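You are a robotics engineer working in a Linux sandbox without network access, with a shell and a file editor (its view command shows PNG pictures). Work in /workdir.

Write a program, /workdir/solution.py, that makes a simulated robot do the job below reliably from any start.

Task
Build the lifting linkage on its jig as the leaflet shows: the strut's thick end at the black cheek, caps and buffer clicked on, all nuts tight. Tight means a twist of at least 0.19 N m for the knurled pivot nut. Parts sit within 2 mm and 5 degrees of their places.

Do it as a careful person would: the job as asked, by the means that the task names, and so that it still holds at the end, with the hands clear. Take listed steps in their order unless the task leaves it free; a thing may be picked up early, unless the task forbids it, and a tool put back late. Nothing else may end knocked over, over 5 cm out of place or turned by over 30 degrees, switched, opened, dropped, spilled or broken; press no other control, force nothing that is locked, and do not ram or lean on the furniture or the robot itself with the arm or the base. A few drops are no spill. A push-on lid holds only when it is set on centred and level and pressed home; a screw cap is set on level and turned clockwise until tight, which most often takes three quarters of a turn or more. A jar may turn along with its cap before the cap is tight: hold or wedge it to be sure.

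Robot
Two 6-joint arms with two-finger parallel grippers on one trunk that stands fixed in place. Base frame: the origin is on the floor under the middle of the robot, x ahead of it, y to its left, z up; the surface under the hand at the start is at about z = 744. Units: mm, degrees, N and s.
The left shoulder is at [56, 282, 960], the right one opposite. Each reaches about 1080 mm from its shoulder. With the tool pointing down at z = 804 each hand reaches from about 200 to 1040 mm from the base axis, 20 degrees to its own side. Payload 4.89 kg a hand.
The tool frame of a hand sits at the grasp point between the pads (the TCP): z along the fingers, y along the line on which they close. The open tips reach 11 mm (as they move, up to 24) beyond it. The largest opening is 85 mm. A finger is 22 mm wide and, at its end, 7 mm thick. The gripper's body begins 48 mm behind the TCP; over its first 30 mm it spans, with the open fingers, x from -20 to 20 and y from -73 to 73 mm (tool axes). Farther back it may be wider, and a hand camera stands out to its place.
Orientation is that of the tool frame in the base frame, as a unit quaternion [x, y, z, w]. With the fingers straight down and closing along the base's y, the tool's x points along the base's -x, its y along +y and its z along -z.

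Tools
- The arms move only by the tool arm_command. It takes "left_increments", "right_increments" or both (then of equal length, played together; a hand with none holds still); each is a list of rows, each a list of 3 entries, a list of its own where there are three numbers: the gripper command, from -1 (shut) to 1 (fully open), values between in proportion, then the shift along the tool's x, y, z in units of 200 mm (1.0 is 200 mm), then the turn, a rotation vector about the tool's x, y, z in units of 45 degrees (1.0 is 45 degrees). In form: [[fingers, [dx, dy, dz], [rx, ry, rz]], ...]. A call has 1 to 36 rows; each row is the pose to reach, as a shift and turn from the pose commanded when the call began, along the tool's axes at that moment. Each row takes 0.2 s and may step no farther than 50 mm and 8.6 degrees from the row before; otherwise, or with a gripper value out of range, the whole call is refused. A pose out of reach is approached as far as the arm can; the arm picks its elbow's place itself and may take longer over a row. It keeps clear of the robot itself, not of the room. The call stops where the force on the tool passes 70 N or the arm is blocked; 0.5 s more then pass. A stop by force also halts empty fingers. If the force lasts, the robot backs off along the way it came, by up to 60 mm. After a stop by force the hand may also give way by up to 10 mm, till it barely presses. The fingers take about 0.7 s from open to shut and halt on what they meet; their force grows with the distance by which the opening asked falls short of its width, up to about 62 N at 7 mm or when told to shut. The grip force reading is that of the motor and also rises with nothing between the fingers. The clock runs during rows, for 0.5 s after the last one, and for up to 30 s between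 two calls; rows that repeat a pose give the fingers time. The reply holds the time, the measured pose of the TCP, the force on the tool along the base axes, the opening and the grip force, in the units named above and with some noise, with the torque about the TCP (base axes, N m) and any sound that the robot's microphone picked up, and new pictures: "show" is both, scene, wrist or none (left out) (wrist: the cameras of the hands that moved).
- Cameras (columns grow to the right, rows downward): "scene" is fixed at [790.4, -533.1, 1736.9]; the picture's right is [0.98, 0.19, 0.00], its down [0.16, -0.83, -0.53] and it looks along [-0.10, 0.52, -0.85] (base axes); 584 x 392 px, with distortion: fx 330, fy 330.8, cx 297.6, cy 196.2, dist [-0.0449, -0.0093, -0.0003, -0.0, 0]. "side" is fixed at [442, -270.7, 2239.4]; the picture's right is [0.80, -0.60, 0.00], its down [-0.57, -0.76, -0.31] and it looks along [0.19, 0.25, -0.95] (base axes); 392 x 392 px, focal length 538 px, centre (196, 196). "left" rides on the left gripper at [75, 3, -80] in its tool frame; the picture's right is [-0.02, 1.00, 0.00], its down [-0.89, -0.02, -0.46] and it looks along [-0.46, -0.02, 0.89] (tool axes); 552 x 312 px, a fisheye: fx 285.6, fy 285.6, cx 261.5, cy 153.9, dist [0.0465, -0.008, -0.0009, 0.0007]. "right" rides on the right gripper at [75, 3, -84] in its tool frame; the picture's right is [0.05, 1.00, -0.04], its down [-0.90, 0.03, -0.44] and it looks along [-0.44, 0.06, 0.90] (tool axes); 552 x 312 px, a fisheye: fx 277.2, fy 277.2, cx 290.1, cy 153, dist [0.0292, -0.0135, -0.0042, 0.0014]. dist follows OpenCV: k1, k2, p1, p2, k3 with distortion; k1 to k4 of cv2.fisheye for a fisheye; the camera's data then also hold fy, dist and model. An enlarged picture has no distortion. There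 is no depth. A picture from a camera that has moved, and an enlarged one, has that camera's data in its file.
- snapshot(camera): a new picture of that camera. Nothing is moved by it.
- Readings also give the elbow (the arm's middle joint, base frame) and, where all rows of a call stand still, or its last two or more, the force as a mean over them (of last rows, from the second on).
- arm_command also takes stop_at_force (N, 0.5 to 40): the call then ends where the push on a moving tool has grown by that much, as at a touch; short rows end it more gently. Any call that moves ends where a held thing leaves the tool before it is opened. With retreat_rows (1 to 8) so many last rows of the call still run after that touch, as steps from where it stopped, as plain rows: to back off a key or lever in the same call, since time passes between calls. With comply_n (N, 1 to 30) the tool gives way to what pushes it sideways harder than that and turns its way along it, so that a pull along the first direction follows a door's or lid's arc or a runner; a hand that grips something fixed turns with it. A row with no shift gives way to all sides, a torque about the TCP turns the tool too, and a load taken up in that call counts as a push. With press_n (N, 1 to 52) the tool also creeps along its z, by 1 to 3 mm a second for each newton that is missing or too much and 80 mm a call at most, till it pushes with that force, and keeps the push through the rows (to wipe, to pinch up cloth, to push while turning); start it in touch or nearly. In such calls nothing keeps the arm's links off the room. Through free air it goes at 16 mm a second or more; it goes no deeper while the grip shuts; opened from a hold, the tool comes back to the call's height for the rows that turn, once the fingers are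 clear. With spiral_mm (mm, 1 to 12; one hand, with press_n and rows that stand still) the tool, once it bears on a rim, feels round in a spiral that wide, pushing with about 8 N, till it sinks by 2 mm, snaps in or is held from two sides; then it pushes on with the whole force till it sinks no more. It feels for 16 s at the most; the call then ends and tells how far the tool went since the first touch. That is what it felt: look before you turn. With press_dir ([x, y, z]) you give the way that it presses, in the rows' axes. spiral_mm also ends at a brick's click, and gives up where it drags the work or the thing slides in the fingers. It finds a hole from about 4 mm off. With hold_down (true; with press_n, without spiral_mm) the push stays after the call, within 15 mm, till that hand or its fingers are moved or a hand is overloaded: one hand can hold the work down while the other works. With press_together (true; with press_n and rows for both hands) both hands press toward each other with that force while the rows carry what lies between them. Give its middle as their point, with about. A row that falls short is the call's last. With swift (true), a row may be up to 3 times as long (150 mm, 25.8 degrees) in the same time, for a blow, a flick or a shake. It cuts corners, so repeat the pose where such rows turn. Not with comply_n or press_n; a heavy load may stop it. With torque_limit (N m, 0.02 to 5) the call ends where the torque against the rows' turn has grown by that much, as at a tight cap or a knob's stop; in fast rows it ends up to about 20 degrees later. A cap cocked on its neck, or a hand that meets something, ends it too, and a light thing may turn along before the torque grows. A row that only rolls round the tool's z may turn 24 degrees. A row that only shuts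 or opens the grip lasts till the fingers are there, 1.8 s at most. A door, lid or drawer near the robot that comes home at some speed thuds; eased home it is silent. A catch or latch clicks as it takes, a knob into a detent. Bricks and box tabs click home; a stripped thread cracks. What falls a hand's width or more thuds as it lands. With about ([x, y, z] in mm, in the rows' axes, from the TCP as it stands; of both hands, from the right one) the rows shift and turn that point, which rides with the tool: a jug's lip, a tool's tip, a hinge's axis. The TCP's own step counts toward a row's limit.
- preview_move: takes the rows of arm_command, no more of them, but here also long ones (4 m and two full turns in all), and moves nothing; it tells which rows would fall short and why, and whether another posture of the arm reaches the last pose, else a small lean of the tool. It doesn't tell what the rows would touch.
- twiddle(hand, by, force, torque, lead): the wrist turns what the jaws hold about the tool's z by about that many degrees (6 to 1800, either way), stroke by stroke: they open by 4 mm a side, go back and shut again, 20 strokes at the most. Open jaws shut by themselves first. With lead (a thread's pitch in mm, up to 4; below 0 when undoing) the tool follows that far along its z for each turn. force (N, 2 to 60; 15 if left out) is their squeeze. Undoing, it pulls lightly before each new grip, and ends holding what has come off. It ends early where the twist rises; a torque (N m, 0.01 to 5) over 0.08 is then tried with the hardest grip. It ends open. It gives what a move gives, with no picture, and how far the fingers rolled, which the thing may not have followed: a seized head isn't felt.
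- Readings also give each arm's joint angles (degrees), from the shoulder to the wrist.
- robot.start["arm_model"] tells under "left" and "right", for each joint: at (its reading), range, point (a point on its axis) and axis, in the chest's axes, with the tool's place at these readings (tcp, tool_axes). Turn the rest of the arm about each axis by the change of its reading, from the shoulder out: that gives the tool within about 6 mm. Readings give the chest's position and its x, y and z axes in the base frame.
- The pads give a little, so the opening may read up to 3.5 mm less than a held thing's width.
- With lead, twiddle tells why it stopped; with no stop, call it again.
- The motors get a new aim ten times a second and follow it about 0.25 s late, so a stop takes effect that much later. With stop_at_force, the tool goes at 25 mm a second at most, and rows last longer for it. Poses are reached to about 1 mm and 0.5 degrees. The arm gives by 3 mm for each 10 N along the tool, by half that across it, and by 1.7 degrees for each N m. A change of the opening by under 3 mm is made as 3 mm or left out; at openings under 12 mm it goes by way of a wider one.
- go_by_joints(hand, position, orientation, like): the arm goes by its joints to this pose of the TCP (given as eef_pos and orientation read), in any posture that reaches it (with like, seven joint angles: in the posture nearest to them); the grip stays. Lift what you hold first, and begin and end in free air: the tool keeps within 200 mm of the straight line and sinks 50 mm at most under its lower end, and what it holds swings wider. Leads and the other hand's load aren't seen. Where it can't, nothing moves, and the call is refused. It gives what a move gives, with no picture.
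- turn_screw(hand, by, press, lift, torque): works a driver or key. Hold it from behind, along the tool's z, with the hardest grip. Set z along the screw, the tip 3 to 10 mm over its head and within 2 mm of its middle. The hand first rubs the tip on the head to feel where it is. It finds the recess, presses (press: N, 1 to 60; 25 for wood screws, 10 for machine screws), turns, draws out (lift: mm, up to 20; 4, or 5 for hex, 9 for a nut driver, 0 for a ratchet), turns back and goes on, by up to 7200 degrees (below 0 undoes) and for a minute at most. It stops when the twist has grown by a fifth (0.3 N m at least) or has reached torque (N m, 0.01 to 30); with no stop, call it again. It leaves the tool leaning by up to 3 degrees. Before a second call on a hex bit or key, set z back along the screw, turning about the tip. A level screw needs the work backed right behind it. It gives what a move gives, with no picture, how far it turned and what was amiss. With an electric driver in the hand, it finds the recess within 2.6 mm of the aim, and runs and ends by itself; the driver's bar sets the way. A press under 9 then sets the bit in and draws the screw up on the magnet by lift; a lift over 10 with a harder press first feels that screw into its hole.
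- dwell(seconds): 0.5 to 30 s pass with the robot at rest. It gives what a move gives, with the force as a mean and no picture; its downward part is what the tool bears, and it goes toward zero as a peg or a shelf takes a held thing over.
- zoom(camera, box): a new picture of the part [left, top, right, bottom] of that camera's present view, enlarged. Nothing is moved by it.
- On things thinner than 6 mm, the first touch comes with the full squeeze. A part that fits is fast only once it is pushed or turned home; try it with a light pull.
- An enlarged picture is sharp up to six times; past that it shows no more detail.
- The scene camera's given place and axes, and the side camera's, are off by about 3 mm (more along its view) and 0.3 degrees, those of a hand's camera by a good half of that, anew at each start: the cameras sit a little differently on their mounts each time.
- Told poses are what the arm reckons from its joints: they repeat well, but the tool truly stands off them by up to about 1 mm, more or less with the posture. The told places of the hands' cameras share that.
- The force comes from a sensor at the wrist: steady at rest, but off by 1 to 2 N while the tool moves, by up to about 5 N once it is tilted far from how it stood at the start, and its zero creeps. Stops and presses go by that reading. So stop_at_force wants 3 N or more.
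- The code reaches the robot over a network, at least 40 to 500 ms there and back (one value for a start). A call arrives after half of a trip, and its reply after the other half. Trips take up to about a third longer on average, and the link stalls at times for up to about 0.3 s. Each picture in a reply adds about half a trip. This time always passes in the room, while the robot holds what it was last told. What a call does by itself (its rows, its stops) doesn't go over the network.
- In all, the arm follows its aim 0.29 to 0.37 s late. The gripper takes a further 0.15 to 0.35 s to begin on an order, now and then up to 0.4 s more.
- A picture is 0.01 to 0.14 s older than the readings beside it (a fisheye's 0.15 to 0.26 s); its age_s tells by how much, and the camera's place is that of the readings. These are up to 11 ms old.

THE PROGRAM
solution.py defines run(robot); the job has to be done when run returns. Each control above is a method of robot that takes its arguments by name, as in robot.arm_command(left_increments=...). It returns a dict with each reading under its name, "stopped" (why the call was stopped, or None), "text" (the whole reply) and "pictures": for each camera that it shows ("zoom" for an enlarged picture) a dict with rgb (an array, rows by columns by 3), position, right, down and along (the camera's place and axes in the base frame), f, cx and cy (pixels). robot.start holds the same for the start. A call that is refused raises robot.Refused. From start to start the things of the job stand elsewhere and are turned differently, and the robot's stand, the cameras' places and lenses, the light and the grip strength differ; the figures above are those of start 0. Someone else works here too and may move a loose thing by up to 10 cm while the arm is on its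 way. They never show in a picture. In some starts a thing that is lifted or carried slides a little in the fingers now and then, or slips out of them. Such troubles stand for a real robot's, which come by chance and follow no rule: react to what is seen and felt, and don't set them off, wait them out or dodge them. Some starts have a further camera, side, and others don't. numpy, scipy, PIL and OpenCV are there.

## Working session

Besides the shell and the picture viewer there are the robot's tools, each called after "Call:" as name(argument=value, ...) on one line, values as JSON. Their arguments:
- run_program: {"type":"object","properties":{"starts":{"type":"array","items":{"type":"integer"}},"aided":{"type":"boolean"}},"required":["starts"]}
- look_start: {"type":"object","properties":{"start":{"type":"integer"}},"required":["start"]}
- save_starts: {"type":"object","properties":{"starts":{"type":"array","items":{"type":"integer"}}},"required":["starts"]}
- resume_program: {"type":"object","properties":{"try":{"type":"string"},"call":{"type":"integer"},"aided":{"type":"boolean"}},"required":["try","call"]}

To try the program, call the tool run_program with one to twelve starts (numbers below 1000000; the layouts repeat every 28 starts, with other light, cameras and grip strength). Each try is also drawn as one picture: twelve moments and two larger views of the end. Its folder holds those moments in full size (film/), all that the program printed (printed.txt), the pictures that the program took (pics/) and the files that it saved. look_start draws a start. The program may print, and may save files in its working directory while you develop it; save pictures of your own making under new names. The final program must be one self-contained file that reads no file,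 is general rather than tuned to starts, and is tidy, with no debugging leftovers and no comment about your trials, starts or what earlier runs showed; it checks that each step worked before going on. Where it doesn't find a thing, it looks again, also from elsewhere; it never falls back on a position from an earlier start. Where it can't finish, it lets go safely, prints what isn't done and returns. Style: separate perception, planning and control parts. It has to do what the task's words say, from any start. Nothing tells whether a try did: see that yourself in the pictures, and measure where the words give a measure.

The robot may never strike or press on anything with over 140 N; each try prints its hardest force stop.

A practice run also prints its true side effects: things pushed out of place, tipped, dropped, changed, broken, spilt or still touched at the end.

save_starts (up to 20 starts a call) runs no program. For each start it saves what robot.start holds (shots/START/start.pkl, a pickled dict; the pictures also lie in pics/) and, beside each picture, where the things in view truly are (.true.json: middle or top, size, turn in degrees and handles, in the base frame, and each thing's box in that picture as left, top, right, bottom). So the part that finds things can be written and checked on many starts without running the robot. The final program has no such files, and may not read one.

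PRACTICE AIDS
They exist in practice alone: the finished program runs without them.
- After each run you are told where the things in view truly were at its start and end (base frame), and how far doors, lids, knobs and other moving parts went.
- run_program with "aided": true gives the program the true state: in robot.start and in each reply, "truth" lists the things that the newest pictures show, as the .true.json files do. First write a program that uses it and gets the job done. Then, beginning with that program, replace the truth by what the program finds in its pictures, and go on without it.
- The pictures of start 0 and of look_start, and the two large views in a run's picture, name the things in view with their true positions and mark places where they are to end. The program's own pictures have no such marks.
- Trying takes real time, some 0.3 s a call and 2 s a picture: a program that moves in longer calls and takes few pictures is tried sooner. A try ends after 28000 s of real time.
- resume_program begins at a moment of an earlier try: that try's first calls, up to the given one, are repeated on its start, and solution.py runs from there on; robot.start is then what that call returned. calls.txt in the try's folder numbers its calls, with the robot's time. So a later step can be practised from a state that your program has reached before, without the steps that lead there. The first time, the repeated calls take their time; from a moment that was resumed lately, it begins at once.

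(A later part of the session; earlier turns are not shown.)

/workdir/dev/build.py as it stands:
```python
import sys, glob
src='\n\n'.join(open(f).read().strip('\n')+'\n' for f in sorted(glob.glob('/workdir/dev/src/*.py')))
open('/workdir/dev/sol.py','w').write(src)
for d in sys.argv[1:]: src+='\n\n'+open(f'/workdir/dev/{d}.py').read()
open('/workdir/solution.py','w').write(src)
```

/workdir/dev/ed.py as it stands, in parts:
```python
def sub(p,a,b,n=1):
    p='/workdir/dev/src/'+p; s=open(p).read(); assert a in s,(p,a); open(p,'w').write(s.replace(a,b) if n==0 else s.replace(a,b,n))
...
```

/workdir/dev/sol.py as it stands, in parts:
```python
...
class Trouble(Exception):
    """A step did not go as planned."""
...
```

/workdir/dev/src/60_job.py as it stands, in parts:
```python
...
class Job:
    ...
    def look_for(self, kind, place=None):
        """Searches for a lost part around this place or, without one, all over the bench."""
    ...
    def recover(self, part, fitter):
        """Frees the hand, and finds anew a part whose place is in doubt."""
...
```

```bash
cd /workdir && cat dev/src/37_scene* dev/src/40_reach* dev/src/45_planner*
```

```text
@dataclass(eq=False)
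class Part:
    kind: Kind
    pose: np.ndarray
    seat: Seat = None               # where it has been built in

    @property
    def solids(self):
        return self.kind.solids.at(self.pose)

    @property
    def points(self):
        return carry(self.pose, self.kind.skin)

    @property
    def middle(self):
        return carry(self.pose, self.kind.middle)

    @property
    def is_toppled(self):
        return self.kind.is_round and tilt_of(self.pose) > 40

    def is_over(self, pose):
        """Whether it would come into this pose by sinking straight down."""
        here = carry(self.pose, self.kind.footing)
        return not self.is_toppled and any(
            abs(here - carry(pose @ symmetry, self.kind.footing))[:, :2].max() < 2.5
            for symmetry in self.kind.symmetries)


class Scene:
    """What is known of the bench, the jig and the parts."""

    def __init__(self, jig, survey):
        self.jig = jig
        self.bench = jig[2, 3] - JIG_HEIGHT
        self.parts = []
        self.felt = Solids()
        self._take_in(survey)
        self._map(survey)

    def _map(self, survey):
        """Maps the bare bench, and how high the things that are not parts may stand."""
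        rim = carry(self.jig, JIG_RIM[:, :3])
        bare = survey.bare_bench(self.bench, np.vstack([rim] + [part.points for part in self.parts]))
        others = survey.covered_by(np.argwhere(bare)[::50, ::-1] + survey.corner, 0) & ~bare
        others = opened(others, 3) & ~survey.covered_by(rim, 8)
        bulky = others.copy()
        for part in self.parts:
            under = survey.covered_by(part.points, 12)
            bulky &= ~under
            if not part.kind.rests[0]:
                bare |= under & others
                others &= ~under
        depth = cv2.distanceTransform(np.uint8(opened(bulky, 25)), cv2.DIST_L2, 3)
        self.corner = survey.corner
        self.room = cv2.distanceTransform(np.uint8(bare), cv2.DIST_L2, 3)
        self.relief = np.float32(np.where(depth > 0, np.minimum(80 + 2.5 * depth, 300),
                                          5 * opened(others, 5)))

    def _take_in(self, survey):
        """Adds the parts that the survey shows lying the right way up."""
        for kind in KINDS:
            for fit in survey.find(kind, self.bench + np.array(kind.rests)):
                part = Part(kind, fit.pose)
                if fit.support > kind.least_support and self.missing(kind) and self.is_new(part):
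                    self.parts.append(part)

    def is_new(self, part):
        """Whether this part would lie where nothing else is known to be."""
        inside = carry(part.pose, part.kind.footing - 2.5 * UP)
        return np.mean(self.solids().distance(inside) < 1) < 0.3 and all(
            norm((other.middle - part.middle) * (1, 1, 0.4)) > 12 for other in self.loose())

    def suspects(self, survey, kind):
        """Poses near which a lost part of this kind may lie, the likeliest first."""
        heights = self.bench + np.arange(0, 56, 5 if kind.is_round else 10)
        fits = (survey.find_by_hue(kind, heights) if kind in (CAP, BUFFER, BUSH)
                else [fit for fit in survey.find(kind, heights, 8) if self.is_new(Part(kind, fit.pose))])
        known = [part for part in self.parts if part.kind is kind or {kind, part.kind} == {BUFFER, BUSH}]
        chosen = []
        for part in (Part(kind, fit.pose) for fit in fits):
            if all(norm((other.middle - part.middle)[:2]) > 14 for other in known + chosen):
                chosen.append(part)
        return [part.pose for part in chosen]

    def missing(self, kind):
        return kind.count - sum(part.kind is kind for part in self.parts)

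    def loose(self, kind=None):
        return [part for part in self.parts if part.seat is None and kind in (None, part.kind)]

    def in_the_way_of(self, seat):
        """The loose parts of other kinds that lie where this seat's part has to go."""
        space = seat.kind.solids.at(self.jig @ seat.pose)
        return [part for part in self.loose()
                if part.kind is not seat.kind and space.distance(part.points).min() < 6]

    def solids(self, without=None):
        return JIG_SOLIDS.at(self.jig) + union(part.solids for part in self.parts if part is not without)

    def over_ground(self, points):
        """How far each point is above the bench or what else stands on it."""
        return points[:, 2] - self.bench - sample(self.relief, points[:, :2] - self.corner)

    def floor_under(self, points):
        """The height of the flat, bare surface that lies under all these points, if there is one."""
        if sample(self.room, points[:, :2] - self.corner).min() > 18:
            return self.bench
        on_jig = (abs(carry(inv(self.jig), points)[:, :2]) < (85, 68)).all()
        return self.jig[2, 3] if on_jig else None

    def assembly_edges(self, without=None):
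        """The edges of the jig and of what is built on it, in the jig's frame."""
        return np.vstack([JIG_MARKS] + [edges_at(part.seat.pose, part.kind.edges)
                                        for part in self.parts if part.seat and part is not without])
# ======================================================================================
# Planning
# ======================================================================================

def tool_pose(place, yaw=0.0, pitch=0.0):
    """Fingers down and the camera toward the robot; then turned upright, and about the closing axis."""
    return shift(*place) @ turn(z=yaw) @ POINTING_DOWN @ turn(y=pitch)


def lean_and_yaw(tool):
    """A tool's orientation as its lean from pointing down (x, y) and its turn about the upright."""
    lean = swing(-UP, tool[:3, 2])
    return np.r_[lean[:2], heading(turn(*-lean) @ tool @ POINTING_DOWN)]


def path_through(poses, stride):
    """Tool poses along straight lines, so many mm apart, that never wind the wrist round its back."""
    corners = [np.r_[place_of(pose), lean_and_yaw(pose)] for pose in poses]
    path = []
    for start, end in zip(corners, corners[1:]):
        change = end - start
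        count = max(norm(change[:3]) / stride, (norm(change[3:5]) + abs(change[5])) / 8, 1)
        for x, y, z, *lean, yaw in np.linspace(start, end, int(np.ceil(count)) + 1)[1:]:
            path.append(moved(tool_pose((x, y, z), yaw), turned=(*lean, 0)))
    return path


class Reach:
    """What one arm can reach with its elbow up and its wrist unwound."""

    def __init__(self, start, side):
        model = start["arm_model"][side]
        chest = shift(*start["chest position"])
        chest[:3, :3] = np.transpose(start["chest axes"])
        self.base, shoulder, _, elbow, forearm_end, wrist, flange = carry(chest, model["point"])
        across = chest[:3, :3] @ model["axis"][1]
        down = chest[:3, :3] @ model["axis"][6]
        self.length = sum(norm(np.cross(link, across))
                          for link in (elbow - shoulder, forearm_end - elbow))
        self.offset = (wrist - self.base) @ across
        self.neck = norm(np.cross(flange - wrist, down))
        self.hand = abs((carry(chest, model["tcp"]) - wrist) @ down)

    def viewpoint(self, mount, point, distance, yaw, most_pitch=0):
        """A tool pose within reach whose camera looks at this point from so far, if there is one."""
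        for pitch in range(most_pitch, -30, -3):
            tool = tool_pose((0, 0, 0), yaw, pitch)
            tool = moved(tool, point - carry(tool @ mount, (0, 0, distance)))
            if self.spare(tool) > 15:
                return tool
        return None

    def spare(self, tool):
        """How much farther the arm could stretch at this pose; below zero if it is not to be had."""
        centre = place_of(tool) - self.hand * tool[:3, 2] - self.base
        distance = norm(centre[:2])
        if distance < 300:
            return -1.0
        bearing = np.arctan2(centre[1], centre[0]) - np.arcsin(self.offset / distance)
        forward = np.array([np.cos(bearing), np.sin(bearing), 0])
        neck = np.cross(tool[:3, 2], np.cross(UP, forward))
        yaw = lean_and_yaw(tool)[2]
        if abs(yaw) > 135 or abs(yaw - np.degrees(bearing)) > 155 or norm(neck) < 0.5:
            return -1.0
        wrist = centre - self.neck * neck / norm(neck)
        return self.length - np.hypot(wrist @ forward, wrist[2])
@dataclass
class Leg:
    """One carry: a hand takes a part by a grasp and brings it to its seat or to a stop on the way."""
    side: str
    grasp: Grasp
    taken_as: np.ndarray            # the symmetry under which the part is taken
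    goal: np.ndarray                # the pose to which the part, taken so, is brought
    is_last: bool
    cost: float


class Planner:
    """Chooses hands, grasps, stops and ways that are within reach and clear of other things."""

    HOVER = 65.0
    STOP_COST = 12.0

    def __init__(self, scene, reaches):
        self.scene, self.reaches = scene, reaches

    def _hold_cost(self, side, tool, grasp, others, most_lean):
        lean = np.degrees(np.arccos(np.clip(-tool[2, 2], -1, 1)))
        if lean > most_lean or tool[0, 0] > 0.7:
            return np.inf
        spare = self.reaches[side].spare(raised(tool, self.HOVER))
        if spare < 5:
            return np.inf
        points = carry(tool, grasp.points)
        gaps = others.distance(np.vstack([points, points + 5 * UP, points + 14 * UP]))
        if gaps.min() < 0.4 or self.scene.over_ground(points).min() < -1:
            return np.inf
        beside = gaps[len(points):]
        return (lean / 8 + (lean / 14) ** 2 + 1.5 * (1 + tool[0, 0]) ** 2 + 40 / spare + grasp.cost / 2
                + 12 * np.exp(-beside.min() / 1.5) + 0.05 * np.exp(-beside / 6).sum())

    def _costs(self, part, pose, most_lean=52.0):
        """For each hand, grasp and symmetry, the cost of holding the part at this pose."""
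        kind = part.kind
        others = (self.scene.solids(without=part) + self.scene.felt).near(place_of(pose), 130)
        return np.array([[self._hold_cost(side, pose @ symmetry @ grasp.tool, grasp, others, most_lean)
                          for symmetry in kind.symmetries]
                         for side, grasp in product(self.reaches, kind.grasps)])

    def _stops(self, part, toward, on_jig=True, room=8, number=5):
        """Poses in which the part can be set down: some between the arms, some on its way to a point."""
        scene, kind = self.scene, part.kind
        others, stops = scene.solids(without=part), []
        headings = [0] if kind.is_round else [heading(part.pose), heading(scene.jig), heading(scene.jig) + 90]
        places = carry(scene.jig, lattice(np.r_[-600:601:20], np.r_[-320:161:20], [0]))
        shared = np.array([min(toward[0], 700), 0, toward[2]])
        for aim, angle in product((shared, (place_of(part.pose) + toward) / 2), headings):
            chosen = []
            for x, y, _ in places[norm((places - aim) * (1, 1.5, 0), axis=1).argsort()]:
                if len(chosen) * len(headings) >= number:
                    break
                pose = shift(x, y, -kind.skin[:, 2].min()) @ turn(z=angle)
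                floor = scene.floor_under(carry(pose, kind.footing))
                if floor is None or floor > scene.bench and not on_jig or any(np.hypot(*(place_of(c)[:2] - (x, y))) < 50 for c in chosen):
                    continue
                points = carry(raised(pose, floor), kind.skin)
                points[:, 2] = points[:, 2].clip(floor + 9)
                if others.distance(points).min() > room and scene.over_ground(points).min() > 0:
                    chosen.append(raised(pose, floor))
            stops += chosen
        rolls = range(0, 180, 10) if kind is STRUT else [0]
        return [stop @ turn(x=roll) for stop, roll in product(stops, rolls)]

    def next_leg(self, part, goal):
        """The first carry of the cheapest way to the goal; without a goal, to the bare bench."""
        kind = part.kind
        if part.is_toppled:
            return self._righting_leg(part)
        here = self._costs(part, part.pose)
        ends, there = [], []
        if goal is not None:
            ends, there = [goal], [self._costs(part, goal, 25.0 if kind is NUT else 52.0)]
        if not there or (here.min(1) + there[0].min(1)).min() > here.min() + there[0].min() + self.STOP_COST:
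            stops = self._stops(part, place_of(part.pose if goal is None else goal), goal is not None)
            ends += stops
            there += [self._costs(part, stop) for stop in stops]
        if not ends:
            return None
        holding = np.min(there, axis=2)
        onward = np.zeros(len(ends))
        if goal is not None:
            onward[1:] = np.inf
            for _ in range(3):
                to_go = (holding + onward[:, None]).min(0)
                onward[1:] = (holding[1:] + to_go).min(1) + self.STOP_COST
        totals = here.min(1) + holding + onward[:, None]
        end, hold = np.unravel_index(totals.argmin(), totals.shape)
        if np.isinf(totals[end, hold]):
            return None
        side, grasp = list(product(self.reaches, kind.grasps))[hold]
        return Leg(side, grasp, kind.symmetries[here[hold].argmin()],
                   ends[end] @ kind.symmetries[there[end][hold].argmin()],
                   goal is not None and end == 0, totals[end, hold])

    def _toppled_grasps(self, part):
        """Grasps across a round part that lies on its side or its head, with the tool aslant."""
        kind, width, axis = part.kind, part.kind.grasps[0].width, part.pose[:3, 2]
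        waist = lattice([0], [0], np.arange(0, 26, 0.5))
        waist = waist[abs(kind.solids.distance(waist + (width / 2, 0, 0))) < 0.2]
        yaws = np.degrees(np.arctan2(axis[1], axis[0])) + np.arange(0, 360, 20 if axis[2] < -0.99 else 180)
        foot, fingers = shift(*part.middle[:2], part.points[:, 2].min()), finger_points(width + 2)
        for yaw, pitch, aside, height in product(yaws, range(-45, 46, 9), range(-9, 10, 3), (1.5, 5, 11)):
            tool = (inv(part.pose) @ foot @ turn(z=yaw)
                    @ tool_pose((aside, 0, height + 11 * abs(np.sin(np.radians(pitch)))), 0, pitch)
                    @ shift(z=-tip_reach(width)))
            x, _, z = carry(inv(tool), waist).T
            covered = np.sum((abs(x) < 10.5) & (z < tip_reach(width) - 0.5)) / 2
            if covered >= 3 and kind.solids.distance(carry(tool, fingers)).min() > 0.9:
                yield Grasp(tool, width, 60 / covered)

    def _righting_leg(self, part):
        """A carry that turns a part so far that it settles from its head on its side, or on its foot."""
        scene, best = self.scene, None
        wanted = 0 if tilt_of(part.pose) < 135 else 90
        others, plain = scene.solids(without=part) + scene.felt, part.kind.grasps[0]
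        stops = self._stops(part, place_of(scene.jig), on_jig=False, room=30, number=3)
        holds = list(self._toppled_grasps(part))
        for side in self.reaches:
            ends = []
            for pitch in (-45, -38, -30, -20, 20, 30, 38, 45):
                tools = [tool_pose(place_of(stop), yaw, pitch) for stop in stops for yaw in range(-90, 91, 30)]
                tools = [raised(tool, scene.bench + 1 - carry(tool, plain.points)[:, 2].min()) for tool in tools]
                ends += sorted(((self._hold_cost(side, tool, plain, others.near(place_of(tool), 130), 50), tool)
                                for tool in tools), key=lambda end: end[0])[:1]
            for grasp in holds:
                taking = self._hold_cost(side, part.pose @ grasp.tool, grasp, others.near(part.middle, 130), 50)
                for setting, tool in ends if np.isfinite(taking) else ():
                    goal = tool @ inv(grasp.tool)
                    fall = carry(goal, part.kind.skin)[:, 2].min() - scene.bench
                    cost = (taking + setting + self.STOP_COST + max(fall, 0) ** 2 / 4
                            + ((tilt_of(goal) - wanted) / 8) ** 2)
                    if cost < (best.cost if best else np.inf):
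                        best = Leg(side, grasp, np.eye(4), raised(goal, max(-fall, 0)), False, cost)
        return best

    def push(self, part, point, opening):
        """The hand and the tool pose with which to bear down on this point of a part."""
        others = self.scene.solids(without=part).near(point, 130)
        options = product(self.reaches, grasps(point, opening, point[2], range(0, 360, 15), (0, 8, 16), 0))
        cost, side, grasp = min(((self._hold_cost(side, raised(grasp.tool, 1), grasp, others, 90), side, grasp)
                                 for side, grasp in options), key=lambda option: option[0])
        return (side, grasp.tool) if np.isfinite(cost) else None

    def stroke(self, side, part, pose, grasp):
        """The angles between which a hand can turn a nut that it holds at this pose."""
        others = self.scene.solids(without=part).near(place_of(pose), 130)

        def farthest(way):
            for angle in range(5, 180, 5):
                tool = pose @ turn(z=way * angle) @ grasp.tool
                if tool[0, 0] > 0.35 or np.isinf(self._hold_cost(side, tool, grasp, others, 90)):
                    break
            return way * (angle - 5)

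        first, last = farthest(1), farthest(-1)
        excess = max(first - last - 176, 0) / 2
        return first - excess, last + excess

    def way_out(self, part, tool, grasp):
        """The level shift after which the held part can rise without catching on another thing."""
        others = self.scene.solids(without=part).near(place_of(part.pose), part.kind.radius + 60)
        points = np.vstack([part.points, carry(tool, finger_points(grasp.width))]) + 1.5 * UP
        allowed = others.distance(points).clip(None, 2.5) - 0.7

        def overlap(slide):
            steps = [slide / 2] + [slide + height * UP for height in range(0, 41, 4)]
            return max((allowed - others.distance(points + step)).max() for step in steps)

        slides = [np.zeros(3)] + [carry(turn(z=angle), (length, 0, 0))
                                  for length in (6, 12, 20, 30, 45) for angle in range(0, 360, 20)]
        if overlap(slides[0]) <= 0:
            return slides[0]
        return min(slides, key=lambda slide: max(overlap(slide), 0) + norm(slide) / 40)

    def route(self, side, start, end, load):
        """Corners of a clear way for a tool that carries these points of its own frame."""
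        points = np.vstack([finger_points(50)[::3], load[::3]])
        hang = max(pose[2, 3] - carry(pose, points)[:, 2].min() for pose in (start, end))
        level = self.scene.jig[2, 3] + 70 + hang
        above = [raised(pose, max(0.0, level - pose[2, 3])) for pose in (start, end)]

        def fault(corners):
            path = path_through(corners, 30)
            return (sum(self.scene.over_ground(carry(pose, points)).min() < 10 for pose in path)
                    + sum(self.reaches[side].spare(pose) < 0 for pose in path))

        options = [above]
        for back in (40, 80, 140, 200) if fault(above) else ():
            options.append([above[0], *(moved(pose, (-back, 0, 0)) for pose in above), above[1]])
        return [*min(options, key=fault), end]
```

```bash
cd /workdir && cat dev/src/50_control* dev/src/55_fitter*
```

```text
# ======================================================================================
# Control
# ======================================================================================

class Trouble(Exception):
    """A step did not go as planned."""


class Hand:
    """One arm with its gripper and its camera."""

    def __init__(self, robot, side):
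        self.robot, self.side = robot, side
        self.sign = 1 if side == "left" else -1
        self.reach = Reach(robot.start, side)
        self.reply = robot.snapshot(camera=side) | robot.start
        self.camera = HandCamera(self.reply["pictures"][side], self.pose)
        self.asked_opening = FULL_OPENING
        self.heard_snap = False

    def _reading(self, name):
        return self.reply[f"{self.side}_{name}"]

    @property
    def pose(self):
        pose = shift(*self._reading("eef_pos"))
        pose[:3, :3] = Rotation.from_quat(self._reading("orientation")).as_matrix()
        return pose

    @property
    def opening(self):
        return float(self._reading("opening"))

    def twist_about(self, point):
        """The torque on the tool, in N m, about the upright through this point."""
        lever = (place_of(self.pose) - point) / 1000
        return (self._reading("wrist_torque") + np.cross(lever, self._reading("contact_force")))[2]

    def play(self, poses, origin=None, **options):
        """Plays these poses as rows from the present pose; returns why the call stopped, if it did."""
        fingers = float(np.clip(2 * self.asked_opening / FULL_OPENING - 1, -1, 1))
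        steps = [inv(self.pose if origin is None else origin) @ pose for pose in poses]
        rows = [[fingers, (place_of(s) / 200).round(7).tolist(), (turn_of(s) / 45).round(7).tolist()]
                for s in steps]
        try:
            self.reply = self.robot.arm_command(**{f"{self.side}_increments": rows}, **options)
        except self.robot.Refused as refusal:
            raise Trouble(f"the {self.side} arm refused to move ({refusal})") from refusal
        self.heard_snap |= "snap" in self.reply["text"].partition("heard:")[2].partition("\n")[0]
        return self.reply["stopped"]

    def move(self, *goals, stride=42.0, rest=0, **options):
        """Goes through the goals by straight lines, so many mm a row, and rests for some rows."""
        path = path_through((self.pose, *goals), stride)
        path += path[-1:] * rest
        for rows in np.array_split(path, -(-len(path) // 36)):
            stopped = self.play(rows, **options)
            if stopped:
                return stopped
            if not options and norm(place_of(self.pose) - place_of(rows[-1])) > 6:
                return "fell short"
        return None

    def go(self, *goals, stride=42.0):
        """A move through free air."""
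        stopped = self.move(*goals, stride=stride, rest=2)
        if stopped == "fell short" and norm(place_of(self.pose) - place_of(goals[-1])) < 30:
            stopped = self.move(goals[-1], rest=2)
        if stopped:
            raise Trouble(f"the {self.side} arm was stopped ({stopped})")

    def settle(self, goal):
        """Goes to a pose nearby, as exactly as the arm can."""
        for _ in range(3):
            self.go(goal, stride=15)
            if norm((place_of(self.pose) - place_of(goal))[:2]) < 0.35:
                break

    def feel(self, goal, force):
        """Goes slowly toward the goal; tells whether it met something."""
        return bool(self.move(goal, stride=4, stop_at_force=force))

    def press(self, force, rows=4, **options):
        """Bears straight down with this force."""
        self.play([self.pose] * rows, press_n=force, press_dir=(-self.pose[2, :3]).tolist(), **options)

    def push_home(self, force, height):
        """Presses till the tool is down at this height or sinks no more, and eases off again."""
        for _ in range(4):
            before = self.pose[2, 3]
            self.press(force, 6 + int(min(max(before - height, 0), 20) / 2))
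            if self.pose[2, 3] < height + 0.5 or self.pose[2, 3] > before - 0.3:
                break
        self.press(2)

    def set_fingers(self, opening):
        self.asked_opening = opening
        self.play([self.pose] * 2)

    def look(self, points):
        """An enlarged picture of these points of the base frame."""
        area = self.camera.box_around(carry(inv(self.pose), points))
        picture = self.robot.zoom(camera=self.side, box=area)["pictures"]["zoom"]
        return View(picture, self.camera, self.opening)

    def look_ahead(self):
        """A picture of all that lies before the camera."""
        rays = [(-62, 0, 100), (62, 0, 100), (0, -70, 100), (0, 70, 100)]
        return self.look(carry(self.pose @ self.camera.mount, rays))

    def look_over(self, points):
        """Pictures of those of the points that are in view; a long thing is taken in halves."""
        local = carry(inv(self.pose @ self.camera.mount), points)
        points = points[(abs(local[:, :2]) < local[:, 2:] * (0.7, 0.62)).all(1)]
        if len(points) < 4:
            return []
        along = carry(inv(self.pose), points)[:, 0]
        if np.ptp(along) < 190:
            return [self.look(points)]
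        return [self.look(points[abs(along - end) < 110]) for end in (along.min(), along.max())]
SNUG, TIGHT = 0.1, 0.3              # N m


class Fitter:
    """One hand at work: it looks at parts, takes them, carries them and puts them in place."""

    def __init__(self, hand, scene, planner, jig):
        self.hand, self.scene, self.planner = hand, scene, planner
        self.jig = jig                  # where this arm's own readings put the jig
        self.part = self.grasp = None
        self.hold = None                # the pose of the held part in the tool frame

    def travel(self, tool):
        load = np.empty((0, 3)) if self.part is None else carry(self.hold, self.part.kind.skin)
        self.hand.go(*self.planner.route(self.hand.side, self.hand.pose, tool, load),
                     stride=42 if self.part is None else 30)

    def viewpoint(self, tool):
        """A pose above this one from which both ends of a long part are in view."""
        tool = raised(tool, 135) @ shift(90)
        while self.hand.reach.spare(tool) < 10 and tool[0, 3] > 450:
            tool = moved(tool, (-10, 0, 0))
        return tool

    def look_around(self, place):
        """Wide views of the bench around this place."""
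        hand, views = self.hand, []
        hand.asked_opening = FULL_OPENING
        for aside in ((-90, -70, 0), (-90, 70, 0), (20, 0, 0)):
            tool = tool_pose(np.add((max(place[0], 520), place[1], self.scene.bench + 300), aside), pitch=12)
            while hand.reach.spare(tool) < 10 and tool[0, 3] > 450:
                tool = moved(tool, (-10, 5 * hand.sign, 0)) @ turn(y=-1)
            self.travel(tool)
            views.append(hand.look_ahead())
        return views

    def inspect(self, part):
        """Looks at a supposed part from several sides; returns how it fits best."""
        hand, views, size = self.hand, [], part.kind.radius + 14
        hand.asked_opening = FULL_OPENING
        for yaws in ((-80, -55, -30), (0,), (80, 55, 30)):
            tools = [hand.reach.viewpoint(hand.camera.mount, part.middle, 175 + 1.1 * size, yaw) for yaw in yaws]
            for tool in [tool for tool in tools if tool is not None
                         and self.scene.over_ground(carry(tool, finger_points(FULL_OPENING))).min() > 10][:1]:
                self.travel(tool)
                views.append(hand.look(part.middle + lattice((-size, size), (-size, size), [0])))
        return identify(views, part.kind, part.pose, self.scene.solids().near(part.middle, size + 50))

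    def locate(self, part, views, reach):
        """Corrects a part's pose from a new look at it, together with the earlier views."""
        kind, newest = part.kind, self.hand.look_over(part.points)
        screens = self.scene.solids().near(place_of(part.pose), 200)
        freedom = ((3, 3, 0.7, 0, 0, 0) if kind.is_round else (3, 3, 2, 10, 1, 2) if kind is STRUT
                   else (3, 3, 1.5, 0.5, 0.5, 2))
        rolls = np.arange(-90, 90, 10) if kind is STRUT and not views else [0]
        views += newest
        pose = Matcher(views, kind.edges, part.pose, screens).search(
            level_shifts(reach), freedom, turn(z=heading(part.pose))[:3, :3], lattice(rolls, [0], [0])).pose
        if Matcher(newest, kind.edges, pose, screens).refine(pose, (1, 1, 1, 0, 0, 0)).support < 0.45:
            raise Trouble(f"the {kind.name} is not where it was seen")
        part.pose = pose

    def pick(self, part, leg):
        """Shuts the fingers on a part; returns False if a closer look calls for another grasp."""
        hand, kind, grasp = self.hand, part.kind, leg.grasp
        part.pose = part.pose @ leg.taken_as
        hand.asked_opening = FULL_OPENING
        views = []
        if kind.radius > 100:
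            self.travel(self.viewpoint(raised(part.pose @ grasp.tool, 35)))
            planned = part.pose
            self.locate(part, views, 6)
            if norm(turn_of(inv(planned) @ part.pose)) > 5:
                return False
        hand.asked_opening = grasp.opening
        self.travel(raised(part.pose @ grasp.tool, Planner.HOVER))
        self.locate(part, views, 6)
        hand.go(raised(part.pose @ grasp.tool, 22), stride=15)
        self.locate(part, views, 2)
        if hand.feel(part.pose @ grasp.tool, 6):
            self.scene.felt += finger_solids(grasp.opening).near((0, 0, 20), grasp.opening / 2).at(hand.pose)
            raise Trouble("the fingers met something")
        hand.set_fingers(0)
        self.part, self.grasp, self.hold = part, grasp, inv(hand.pose) @ part.pose
        self.check_hold()
        return True

    def lift(self):
        hand = self.hand
        slide = self.planner.way_out(self.part, hand.pose, self.grasp)
        if slide.any():
            hand.feel(moved(hand.pose, slide + 1.5 * UP), 15)
        hand.go(raised(hand.pose, 25), stride=10)
        self.check_hold()

    def check_hold(self):
        """Makes sure that the part is between the fingers, and finds how it sits there."""
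        hand, kind = self.hand, self.part.kind
        if not self.is_holding:
            raise Trouble(f"the {kind.name} is not in the fingers")
        views = hand.look_over(carry(hand.pose @ self.hold, kind.skin))
        tool = views[0].tool
        pads, axes, spin = tool @ shift(z=15), tool[:3, :3], 0 if kind.is_round else 1
        on_pads = inv(pads) @ tool @ self.hold
        matcher = Matcher(views, edges_at(on_pads, kind.edges), pads, kind.solids.at(tool @ self.hold))
        fit = matcher.refine(pads, (0.5, 1, 0, 0.5, 1, spin), axes=axes)
        if kind is not BAR:         # whose ends are out of view
            slid = matcher.search(lattice(np.r_[-8:9], [0], np.r_[-4:11:2]), (3, 0.7, 3, 0.5, 5, spin),
                                  axes=axes, turns=lattice([0], np.r_[-18:19:2], [0]))
            fit = slid if slid.support > fit.support + 0.15 else fit
        if fit.support < 0.35:
            raise Trouble(f"the {kind.name} has turned in the fingers")
        self.hold = inv(tool) @ fit.pose @ on_pads

    @property
    def is_holding(self):
        return self.part is not None and -4.5 < self.hand.opening - self.grasp.width < 2

    def holding_at(self, pose):
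        """The tool pose that puts the held part at this pose."""
        return pose @ inv(self.hold)

    def gap(self, goal):
        """How far the held part is above this pose."""
        return (self.hand.pose @ self.hold)[2, 3] - goal[2, 3]

    def look_at_seat(self, seat):
        span = np.linspace(-1, 1, 9) * (seat.kind.radius + 40)
        return self.hand.look_over(carry(self.jig @ seat.pose, lattice(span, span, [0])))

    def _screens(self):
        """All that may hide a piece of the jig, where this arm finds it."""
        solids = self.scene.solids(without=self.part).near(place_of(self.jig), 220)
        solids = solids.at(self.jig @ inv(self.scene.jig))
        return solids if self.part is None else solids + self.part.kind.solids.at(self.hand.pose @ self.hold)

    def locate_jig(self, views, without=None):
        matcher = Matcher(views, self.scene.assembly_edges(without), self.jig, self._screens())
        fit = matcher.search(level_shifts(3), (1.5, 1.5, 0, 0, 0, 0.15))
        if fit.support < 0.3:
            raise Trouble("the jig does not look as it should")
        self.jig = fit.pose

    def insert(self, leg, seat):
        """Brings the held part on to its pins or into its pocket, and lets go of it.

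        Returns whether it was felt or heard to go all the way.
        """
        hand = self.hand
        on_jig = inv(self.scene.jig) @ leg.goal
        unturned = THREAD_LENGTH if seat.kind is NUT else 0.0
        self.travel(self.holding_at(raised(self.jig @ on_jig, seat.entry + 30)))
        for attempt in range(3):
            self.check_hold()
            self.locate_jig(self.look_at_seat(seat))
            goal = self.jig @ on_jig
            hand.settle(self.holding_at(raised(goal, seat.entry + 3)))
            hand.heard_snap = False
            hand.feel(raised(hand.pose, unturned - self.gap(goal) - 1.5), 8)
            if not self.is_holding:
                raise Trouble(f"the {seat.kind.name} has slipped out")
            if attempt and self.gap(goal) > seat.entry - 2.5:
                hand.press(12, spiral_mm=4)
            if seat.force == FIRM or self.gap(goal) > unturned + 1:
                hand.push_home(seat.force, hand.pose[2, 3] - self.gap(goal) + unturned)
            if self.gap(goal) < seat.entry - 2.5:
                break
            hand.go(raised(hand.pose, 30), stride=10)
        else:
            raise Trouble(f"the {seat.kind.name} does not go in")
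        felt_home = hand.heard_snap if seat.kind in (CAP, BUFFER) else self.gap(goal) < 2
        self.part.pose, self.part.seat = self.scene.jig @ seat.pose, seat
        if seat.kind is NUT:
            self.screw(goal)
        self.let_go()
        return felt_home or seat.kind is NUT

    def screw(self, goal):
        """Runs the held nut down its thread with a light grip, and tightens it with a hard one."""
        hand, grasp, gap = self.hand, self.grasp, self.gap(goal)
        nut = hand.pose @ self.hold
        home = shift(*place_of(nut)[:2], goal[2, 3]) @ turn(z=heading(nut))
        first, last = self.planner.stroke(hand.side, self.part, home, grasp)
        pace = 22.0 if grasp.tool[2, 2] < -0.999 else 12.0

        def tool_at(angle):
            return self.holding_at(raised(home, max(gap - 0.5, 0)) @ turn(z=angle))

        def sweep(opening, start, end):
            angles = np.linspace(start, end, int(np.ceil(abs(end - start) / pace)) + 1)
            hand.asked_opening = opening
            hand.play([tool_at(angle) for angle in angles], origin=tool_at(start), swift=True)
            return hand.twist_about(place_of(home))

        start = 0.0
        while gap > -4 and first - last > 25:
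            twist = sweep(grasp.width - 2, start, last)
            gap -= THREAD_PITCH * (start - last) / 360
            idle, start = sweep(grasp.opening, last, first), first
            log('   stroke', round(gap,1), first, last, '%.2f %.2f'%(twist, idle))
            if norm(place_of(hand.pose) - place_of(tool_at(first))) > 1:
                hand.go(tool_at(first))
            for angle in np.arange(first, first - 15, -1.5) if twist - idle > SNUG else ():
                if sweep(0, angle, angle - 1.5) - idle > TIGHT:
                    return
        raise Trouble("the nut does not get tight")

    def looks_seated(self, part):
        hand, kind, seat = self.hand, part.kind, part.seat
        if kind.radius > 100:
            self.travel(self.viewpoint(hand.pose))
        goal = self.jig @ seat.pose
        views = hand.look_over(carry(goal, kind.skin))
        self.locate_jig(views if kind.radius > 100 else self.look_at_seat(seat), without=part)
        goal = self.jig @ seat.pose
        tilt = 0.3 if kind.is_round else 3
        fit = Matcher(views, kind.edges, goal, self._screens()).search(
            lattice([0], [0], np.arange(-1, seat.entry + 3)), (0.1, 0.1, 5, tilt, tilt, 0))
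        return fit.support > 0.5 and abs(carry(fit.pose, kind.footing) - carry(goal, kind.footing)).max() < 1.4

    def push(self, tool, opening, seat):
        """Bears down with the fingertips; returns how far above this tool pose they come to rest."""
        hand, tool = self.hand, self.jig @ inv(self.scene.jig) @ tool
        hand.asked_opening = opening
        self.travel(raised(tool, seat.entry + 12))
        hand.feel(raised(tool, -1), 6)
        hand.push_home(seat.force, tool[2, 3])
        gap = hand.pose[2, 3] - tool[2, 3]
        hand.go(raised(hand.pose, 45), stride=15)
        return gap

    def set_down(self, goal):
        self.travel(self.holding_at(raised(goal, 20)))
        self.check_hold()
        self.hand.feel(self.holding_at(raised(goal, -1.5)), 5)
        self.part.pose = goal
        self.let_go()

    def let_go(self):
        self.hand.set_fingers(self.grasp.opening)
        self.part = None
        self.hand.go(raised(self.hand.pose, 35), stride=15)
```

```bash
cd /workdir && cat dev/src/60_job* ; cat dev/dbg.py | head -150
```

```text
# ======================================================================================
# The job
# ======================================================================================

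class Job:
    def __init__(self, robot):
        self.hands = {side: Hand(robot, side) for side in ("left", "right")}
        self.todo = leaflet()
        self.scene = self.planner = self.at_work = None
        self.fitters = {}

    def call_on(self, side):
        """Takes the other hand out of the way of this one."""
        for hand in self.hands.values():
            rest = tool_pose((420, hand.sign * 560, 1090))
            if hand.side != side and norm(place_of(hand.pose) - place_of(rest)) > 20:
                hand.move(raised(hand.pose, 30), moved(hand.pose, (-60, 0, 70)), rest)
        self.at_work = side
        return self.hands.get(side)

    def overview(self, height=1190):
        """Views of the whole bench, with the cameras at this height."""
        views = []
        for side in self.hands:
            hand = self.call_on(side)
            hand.asked_opening = FULL_OPENING
            for x, pitch, ys in ((540, 18, (550, 330, 110)), (710, 8, (110, 330, 550))):
                for y in ys:
                    tool = tool_pose((0, 0, 0), pitch=pitch)
                    hand.move(moved(tool, (x, hand.sign * y, height) - place_of(tool @ hand.camera.mount)), rest=2)
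                    views.append(hand.look_ahead())
        return views

    def view_jig(self, side, jig):
        """Views of the jig from several sides, by which to calibrate this hand's camera."""
        hand, views = self.call_on(side), []
        end = np.sign(jig[1, 0]) * hand.sign
        pocket, middle = shift(end * POCKET_X), shift(end * 50, -20)
        for spot, yaw, most_pitch in ((pocket, 0, 15), (pocket, -70, 0), (pocket, 0, -20),
                                      (pocket, 70, 0), (middle, 0, 0)):
            tool = hand.reach.viewpoint(hand.camera.mount, place_of(jig @ spot), 260, yaw, most_pitch)
            if tool is not None:
                hand.move(tool, rest=2)
                views.append(hand.look(carry(jig @ spot, lattice((-80, 0, 80), (-80, 0, 80), [0]))))
        return views

    def touch_jig(self, side):
        """The height at which this hand feels a bare spot of the jig."""
        hand, scene = self.call_on(side), self.scene
        spots = carry(scene.jig, lattice((-75, -40, 0, 40, 75), (0, -35, 35), [tip_reach(0)]))
        tools = [tool_pose(spot) for spot in sorted(spots, key=lambda spot: spot[0] / 3 - hand.sign * spot[1])]
        parts = union(part.solids for part in scene.parts)
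        tool = max(tools, key=lambda tool: min(parts.distance(carry(tool, finger_points(0))).min(), 15))
        hand.asked_opening = 0
        hand.go(raised(tool, 75), raised(tool, 20))
        if not hand.feel(raised(tool, -8), 4):
            raise Trouble("the jig is not felt where it was seen")
        hand.press(3)
        height = hand.pose[2, 3] - tip_reach(0)
        hand.go(raised(tool, 80))
        return height if abs(height - scene.jig[2, 3]) < 4 else None

    def prepare(self):
        """Finds the jig and the parts, and calibrates both hands on the jig."""
        for height in (1190, 1150, 1230):
            overview = self.overview(height)
            if (jig := Survey(overview).find_jig((742, 758))) is None:
                continue
            views = {side: self.view_jig(side, jig) for side in reversed(self.hands)}
            jigs = {side: calibrate(hand.camera, views[side], jig) for side, hand in self.hands.items()}
            if all(found is not None for found in jigs.values()):
                break
        else:
            raise Trouble("the jig is not found")
        for side, hand in self.hands.items():
            balance_white(hand.camera, views[side], jigs[side])
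        self.scene = Scene(midway(*jigs.values()), Survey(overview))
        for side, hand in self.hands.items():
            felt = calibrate(hand.camera, views[side], jigs[side], self.touch_jig(side))
            jigs[side] = jigs[side] if felt is None else felt
        self.scene = Scene(midway(*jigs.values()), Survey(overview))
        self.planner = Planner(self.scene, {side: hand.reach for side, hand in self.hands.items()})
        self.fitters = {side: Fitter(hand, self.scene, self.planner, jigs[side])
                        for side, hand in self.hands.items()}

    def nearest_fitter(self, place):
        spare = {side: hand.reach.spare(tool_pose((max(place[0], 520), place[1], 900)))
                 for side, hand in self.hands.items()}
        side = self.at_work if spare.get(self.at_work, 0) > 100 else max(spare, key=spare.get)
        self.call_on(side)
        return self.fitters[side]

    def look_for(self, kind, place=None):
        """Searches for a lost part around this place or, without one, all over the bench."""
        survey = (Survey(self.overview()) if place is None else
                  Survey(self.nearest_fitter(place).look_around(place), place[:2] - 280, (560, 560)))
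        for pose in self.scene.suspects(survey, kind)[:3]:
            fit = self.nearest_fitter(place_of(pose)).inspect(Part(kind, pose))
            part = Part(kind, fit.pose)
            log('   INSPECT', kind.name, place_of(pose).round(), 'sup %.2f n %d tilt %.0f z %.1f'%(fit.support, fit.seen, tilt_of(fit.pose), part.points[:,2].min()-self.scene.bench), self.scene.is_new(part))
            if fit.support > 0.5 and fit.seen > 60 and self.scene.is_new(part):
                self.scene.parts.append(part)
                return

    def carry(self, kind, seat=None, parts=None):
        """Carries a part one leg toward its seat, or aside; returns whether it is in the seat."""
        scene = self.scene
        if not scene.loose(kind):
            self.look_for(kind)
        goal = None if seat is None else scene.jig @ seat.pose
        fallen_in = [part for part in scene.loose(kind) if seat and part.is_over(goal)]
        if fallen_in and kind is not NUT:
            fallen_in[0].pose, fallen_in[0].seat = goal, seat
            self.push_down(fallen_in[0])
            return True
        options = [(leg, part) for part in parts or fallen_in or scene.loose(kind)
                   if (leg := self.planner.next_leg(part, goal))]
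        if not options:
            scene.felt = Solids()
            raise Trouble(f"no {kind.name} is found within reach")
        leg, part = min(options, key=lambda option: option[0].cost
                        + norm(place_of(option[0].goal) - option[1].middle) / 120)
        self.call_on(leg.side)
        fitter = self.fitters[leg.side]
        try:
            if not fitter.pick(part, leg):
                return False
            fitter.lift()
            if not leg.is_last:
                fitter.set_down(leg.goal)
            elif not (fitter.insert(leg, seat) and fitter.looks_seated(part)):
                self.push_down(part)
        except Trouble:
            self.recover(part, fitter)
            raise
        if kind.is_round and tilt_of(part.pose) > 3:
            self.recover(part, fitter)
        return leg.is_last

    def push_down(self, part):
        """Pushes on each end of a part with the fingertips, and so feels whether it is right down."""
        for _ in range(3):
            gaps = []
            for *point, opening in part.kind.pushes:
                if push := self.planner.push(part, carry(part.pose, point), opening):
                    side, tool = push
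                    self.call_on(side)
                    gaps.append(self.fitters[side].push(tool, opening, part.seat))
            log('   pushed', np.array(gaps))
            if gaps and min(gaps) < -2:
                part.seat = None
                raise Trouble("it is not in its seat")
            if gaps and max(gaps) < 1.5:
                return
        raise Trouble("it does not go right down")

    def recover(self, part, fitter):
        """Frees the hand, and finds anew a part whose place is in doubt."""
        hand = fitter.hand
        if fitter.is_holding and part.seat is None:
            with suppress(Trouble):
                hand.go(raised(hand.pose, 40), stride=10)
                fitter.set_down(part.pose)
        if fitter.part is not None:
            if fitter.is_holding:
                hand.feel(raised(hand.pose, -150), 6)
            part.pose = part.pose if part.seat else hand.pose @ fitter.hold
            fitter.let_go()
        if part.seat is None:
            self.scene.parts.remove(part)
            self.look_for(part.kind, part.middle)

    def build(self, seat):
        trouble = None
        for _ in range(12):
            try:
                if blockers := self.scene.in_the_way_of(seat):
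                    self.carry(blockers[0].kind, parts=blockers[:1])
                elif self.carry(seat.kind, seat):
                    return
            except Trouble as error:
                trouble = error
                if (any(part.seat is seat for part in self.scene.parts)
                        or any(fitter.part for fitter in self.fitters.values())):
                    break
        raise trouble or Trouble("there is no way to its seat")

    def withdraw(self):
        """Leaves both hands empty and well clear of the work."""
        for fitter in self.fitters.values():
            if fitter.part is not None:
                fitter.hand.feel(raised(fitter.hand.pose, -150), 6)
                fitter.hand.set_fingers(fitter.grasp.opening)
                fitter.hand.move(raised(fitter.hand.pose, 70), stride=15)
        self.call_on(None)

    def run(self):
        try:
            self.prepare()
            while self.todo:
                self.build(self.todo[0])
                self.todo.pop(0)
        except Trouble as trouble:
            print(f"Stopped: {trouble}. Not done: {', '.join(map(str, self.todo))}.")
        self.withdraw()


def run(robot):
    Job(robot).run()
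import pickle, time, sys, traceback
np.set_printoptions(suppress=True, precision=2, linewidth=200)
cv2.setNumThreads(1)
LOG=open('log.txt','a'); PICS=[]; NCALL=[0]; SPENT={}
def log(*a): print(*a,file=LOG,flush=True)
class Spy:
    def __init__(s,r): s._r=r; s.start=r.start; s.Refused=r.Refused
    def __getattr__(s,n):
        f=getattr(s._r,n)
        def g(**k):
            t0=time.time(); r=f(**k); NCALL[0]+=1; dt=time.time()-t0; SPENT[n]=SPENT.get(n,0)+dt
            if n in ('zoom','snapshot'): return r
            h=k.get('hand') or ('left' if 'left_increments' in k else 'right')
            extra=[l for l in r['text'].split('\n') if not l.startswith(('left','right','chest','time'))]
            log('  #%d'%NCALL[0],n[:3],h[0],'rows',len(k.get(h+'_increments',[])),{a:(np.round(np.array(b,float),2).tolist()) for a,b in k.items() if 'incr' not in a and a!='hand'} or '','t',r.get('time'),'r%.0f'%dt,'p',r.get(h+'_eef_pos'),'F',r.get(h+'_contact_force'),'M',r.get(h+'_wrist_torque'),'o',r.get(h+'_opening'),r.get(h+'_gripper_force'),' | '.join(extra)[:330])
            return r
        return g
_vi=View.__init__
def _init(s,picture,camera,opening):
    _vi(s,picture,camera,opening); s.n=NCALL[0]
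    PICS.append(dict(n=s.n,picture={k:v for k,v in picture.items() if k!='rgb'},told=camera.told_mount,mount=camera.mount,opening=opening,cam=id(camera)))
View.__init__=_init
def savepics(): pickle.dump(PICS,open('pics.pkl','wb')); pickle.dump(FITS,open('fits.pkl','wb'))
FITS=[]; DEPTH=[0]
def _wrapfit(name):
    f=getattr(Matcher,name)
    def g(s,*a,**k):
        DEPTH[0]+=1; r=f(s,*a,**k); DEPTH[0]-=1
        fr=sys._getframe(1)
        while fr.f_code.co_name.startswith('<'): fr=fr.f_back
        who=fr.f_code.co_name
        if DEPTH[0]==0 and who not in ('find','find_jig','calibrate','identify'):
            A=k.get('axes',np.eye(3))
            FITS.append(dict(who=who,views=[v.n for v,_,_ in s.shown],edges=[np.float32(e) for _,e,_ in s.shown],guess=s.guess,pose=r.pose))
            log('   F%d'%(len(FITS)-1),who,'sup %.2f n %d'%(r.support,r.seen),(place_of(r.pose)-place_of(s.guess))@A,turn_of(r.pose@inv(s.guess))@A)
        return r
    setattr(Matcher,name,g)
_wrapfit('refine'); _wrapfit('search')
_ti=Trouble.__init__
def _tinit(s,*a,**k): _ti(s,*a,**k); log('TROUBLE',type(s).__name__,a[:1])
Trouble.__init__=_tinit
class _P(pickle.Pickler):
    def persistent_id(s,o):
        if isinstance(o,Spy): return ('robot',)
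        if isinstance(o,Kind): return ('kind',o.name)
        if isinstance(o,type) and globals().get(o.__name__) is o and o.__module__==Job.__module__: return ('cls',o.__name__)
class _U(pickle.Unpickler):
    def persistent_load(s,i): return s.robot if i[0]=='robot' else globals()[i[1]] if i[0]=='cls' else [k for k in KINDS if k.name==i[1]][0]
_jb=Job.build; _ALL=leaflet()
def _build(s,seat):
    log('SEAT',[str(x) for x in _ALL].index(str(seat)),seat,'call',NCALL[0],'cpu %.0f'%time.process_time(),{k:round(v) for k,v in SPENT.items()},'t=',max(h.reply['time'] for h in s.hands.values()))
    try:
        with open('state%02d.pkl'%([str(x) for x in _ALL].index(str(seat))),'wb') as f:
            import gzip
            with gzip.GzipFile(fileobj=f,mode='wb',compresslevel=1) as z: _P(z).dump(s)
    except Exception as e: log('nosave',e)
    return _jb(s,seat)
Job.build=_build
_fp=Fitter.pick
def _pick(s,part,leg):
    a=part.pose@leg.taken_as@leg.grasp.tool
    log(' LEG',leg.side,part.kind.name,'last' if leg.is_last else 'stop','cost %.1f w %.0f'%(leg.cost,leg.grasp.width),place_of(part.pose).round(),lean_and_yaw(a).round(),'->',place_of(leg.goal).round(1),lean_and_yaw(leg.goal@leg.grasp.tool).round())
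    return _fp(s,part,leg)
Fitter.pick=_pick
_fg=Fitter.gap
def _gap(s,g): r=_fg(s,g); log('   gap %.2f'%r); return r
Fitter.gap=_gap
_idf=identify
def identify(views,kind,guess,screens):
    r=_idf(views,kind,guess,screens); m=Matcher(views,kind.edges,r.pose,screens+kind.solids.at(r.pose))
    FITS.append(dict(who='identify',views=[v.n for v,_,_ in m.shown],all=[v.n for v in views],edges=[np.float32(e) for _,e,_ in m.shown],guess=guess,pose=r.pose,kind=kind.name,screens=screens.prisms))
    log('   F%d identify'%(len(FITS)-1),[v.n for v in views]); return r
_sus=Scene.suspects
def _suspects(s,survey,kind):
    import gzip
    with gzip.open('scene%03d.pkl'%NCALL[0],'wb',compresslevel=1) as z: _P(z).dump((s,kind,[v.n for v in survey.views],survey.corner,survey.size,[v.camera.white for v in survey.views]))
    r=_sus(s,survey,kind); log('   SUSPECTS',NCALL[0],[place_of(p).round().tolist() for p in r[:4]]); return r
Scene.suspects=_suspects
def restore(robot,path,call):
    import gzip
    u=_U(gzip.open(path)); u.robot=robot; job=u.load()
    for h in job.hands.values(): h.reply=robot.start
    NCALL[0]=call
    return job
go=run
def run(robot):
    t=time.time()
    try: go(Spy(robot))
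    except Exception: log(traceback.format_exc())
    finally: savepics(); log('END real %.0f cpu %.0f mem %d'%(time.time()-t,time.process_time(),__import__('resource').getrusage(0).ru_maxrss/1024))
```

```bash
cd /workdir && cat dev/ed.py && cat tools/sum.py && ls runs | tail -15 && free -m && df -h . | tail -1
```

```text
def sub(p,a,b,n=1):
    p='/workdir/dev/src/'+p; s=open(p).read(); assert a in s,(p,a); open(p,'w').write(s.replace(a,b) if n==0 else s.replace(a,b,n))
def between(p,a,b,new):
    p='/workdir/dev/src/'+p; s=open(p).read(); i=s.index(a); j=s.index(b,i) if b else len(s); open(p,'w').write(s[:i]+new+s[j:])
import sys,re,glob
for run in sys.argv[1:]:
  for d in sorted(glob.glob('/workdir/runs/'+run+('' if 'start' in run else '_*')),key=lambda d:int(d.split('start')[1])):
    out=[]; cur=-1; still=None
    for l in open(d+'/log.txt'):
        l=l.rstrip()
        if l.startswith('SEAT'): cur=int(l.split()[1])
        elif l.startswith('TROUBLE') and 'no way to its' not in l: out.append('%d:'%cur+('DROP' if 'purpose' in l else 'SLIP' if 'left the tool' in l else 'moved' if 'not where' in l else 'nofind' if 'is found' in l else 'T'+l[17:90]))
        elif 'INSPECT' in l: out.append('%d:I%s %s'%(cur,lastF,l[l.index('sup')+4:].replace(' True','')))
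        elif ' identify ' in l: lastF=l.split()[0]
        elif l.startswith('GIVEUP'): out.append('%d:GIVEUP'%cur)
        elif l.startswith('END'): out.append(l)
        elif l.startswith(' LEG'):
            c=float(re.search(r'cost ([\d.]+)',l)[1])
            if ' stop ' in l: out.append('%d:stop(%s,%.0f)'%(cur,l.split()[2],c))
            elif c>12: out.append('%d:cost%.0f'%(cur,c))
        elif 'pushed' in l: out.append('%d:'%cur+re.sub(' +',' ',l.strip()))
        elif 'nutplan' in l and ('False' in l or 'None' in l): out.append(l.strip())
        elif re.search('thud|crack|slid |overload|70 N|blocked|slip',l): out.append('%d:%s %s'%(cur,l.split()[0],re.sub(r'.* o [-\d.]+ [-\d.]+ ','',l)[:110]))
        elif 'check_hold' in l and l.startswith('   F'):
            s=float(l.split()[3])
            if still is None: still=s
            else:
                if s>still+0.08: out.append('%d:slid %s %.2f>%.2f %s'%(cur,l.split()[0],s,still,re.sub(' +',' ',l[l.index('['):])))
                still=None
        elif re.match(r'\S*(Error|Exception)',l): out.append(l[:150])
    print(d.split('/')[-1],'; '.join(out))
017_start12
017_start13
017_start8
018_start0
018_start1
018_start11
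018_start14
018_start15
018_start16
018_start3
018_start4
018_start5
018_start6
018_start7
018_start9
               total        used        free      shared  buff/cache   available
Mem:            3984         343        3431          13         439        3641
Swap:              0           0           0
/dev/vda        252G  3.4G   78G   5% /
```

```bash
cd /workdir/dev && python3 - <<'E'
from ed import *
sub('60_job.py','''            if gaps and min(gaps) < -2:
                part.seat = None
                raise Trouble("it is not in its seat")''','''            if gaps and min(gaps) < -2:
                self.find_anew(part)
                raise Trouble("it is not in its seat")''')
sub('60_job.py','''        if part.seat is None:
            self.scene.parts.remove(part)
            self.look_for(part.kind, part.middle)
''','''        if part.seat is None:
            self.find_anew(part)

    def find_anew(self, part):
        self.scene.parts.remove(part)
        self.look_for(part.kind, part.middle)
''')
sub('60_job.py','''            self.recover(part, fitter)
        return leg.is_last''','''            self.find_anew(part)
        return leg.is_last''')
E
cd .. && python3 dev/build.py dbg drop && python3 -c "import solution"
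```

```text
(no output)
```

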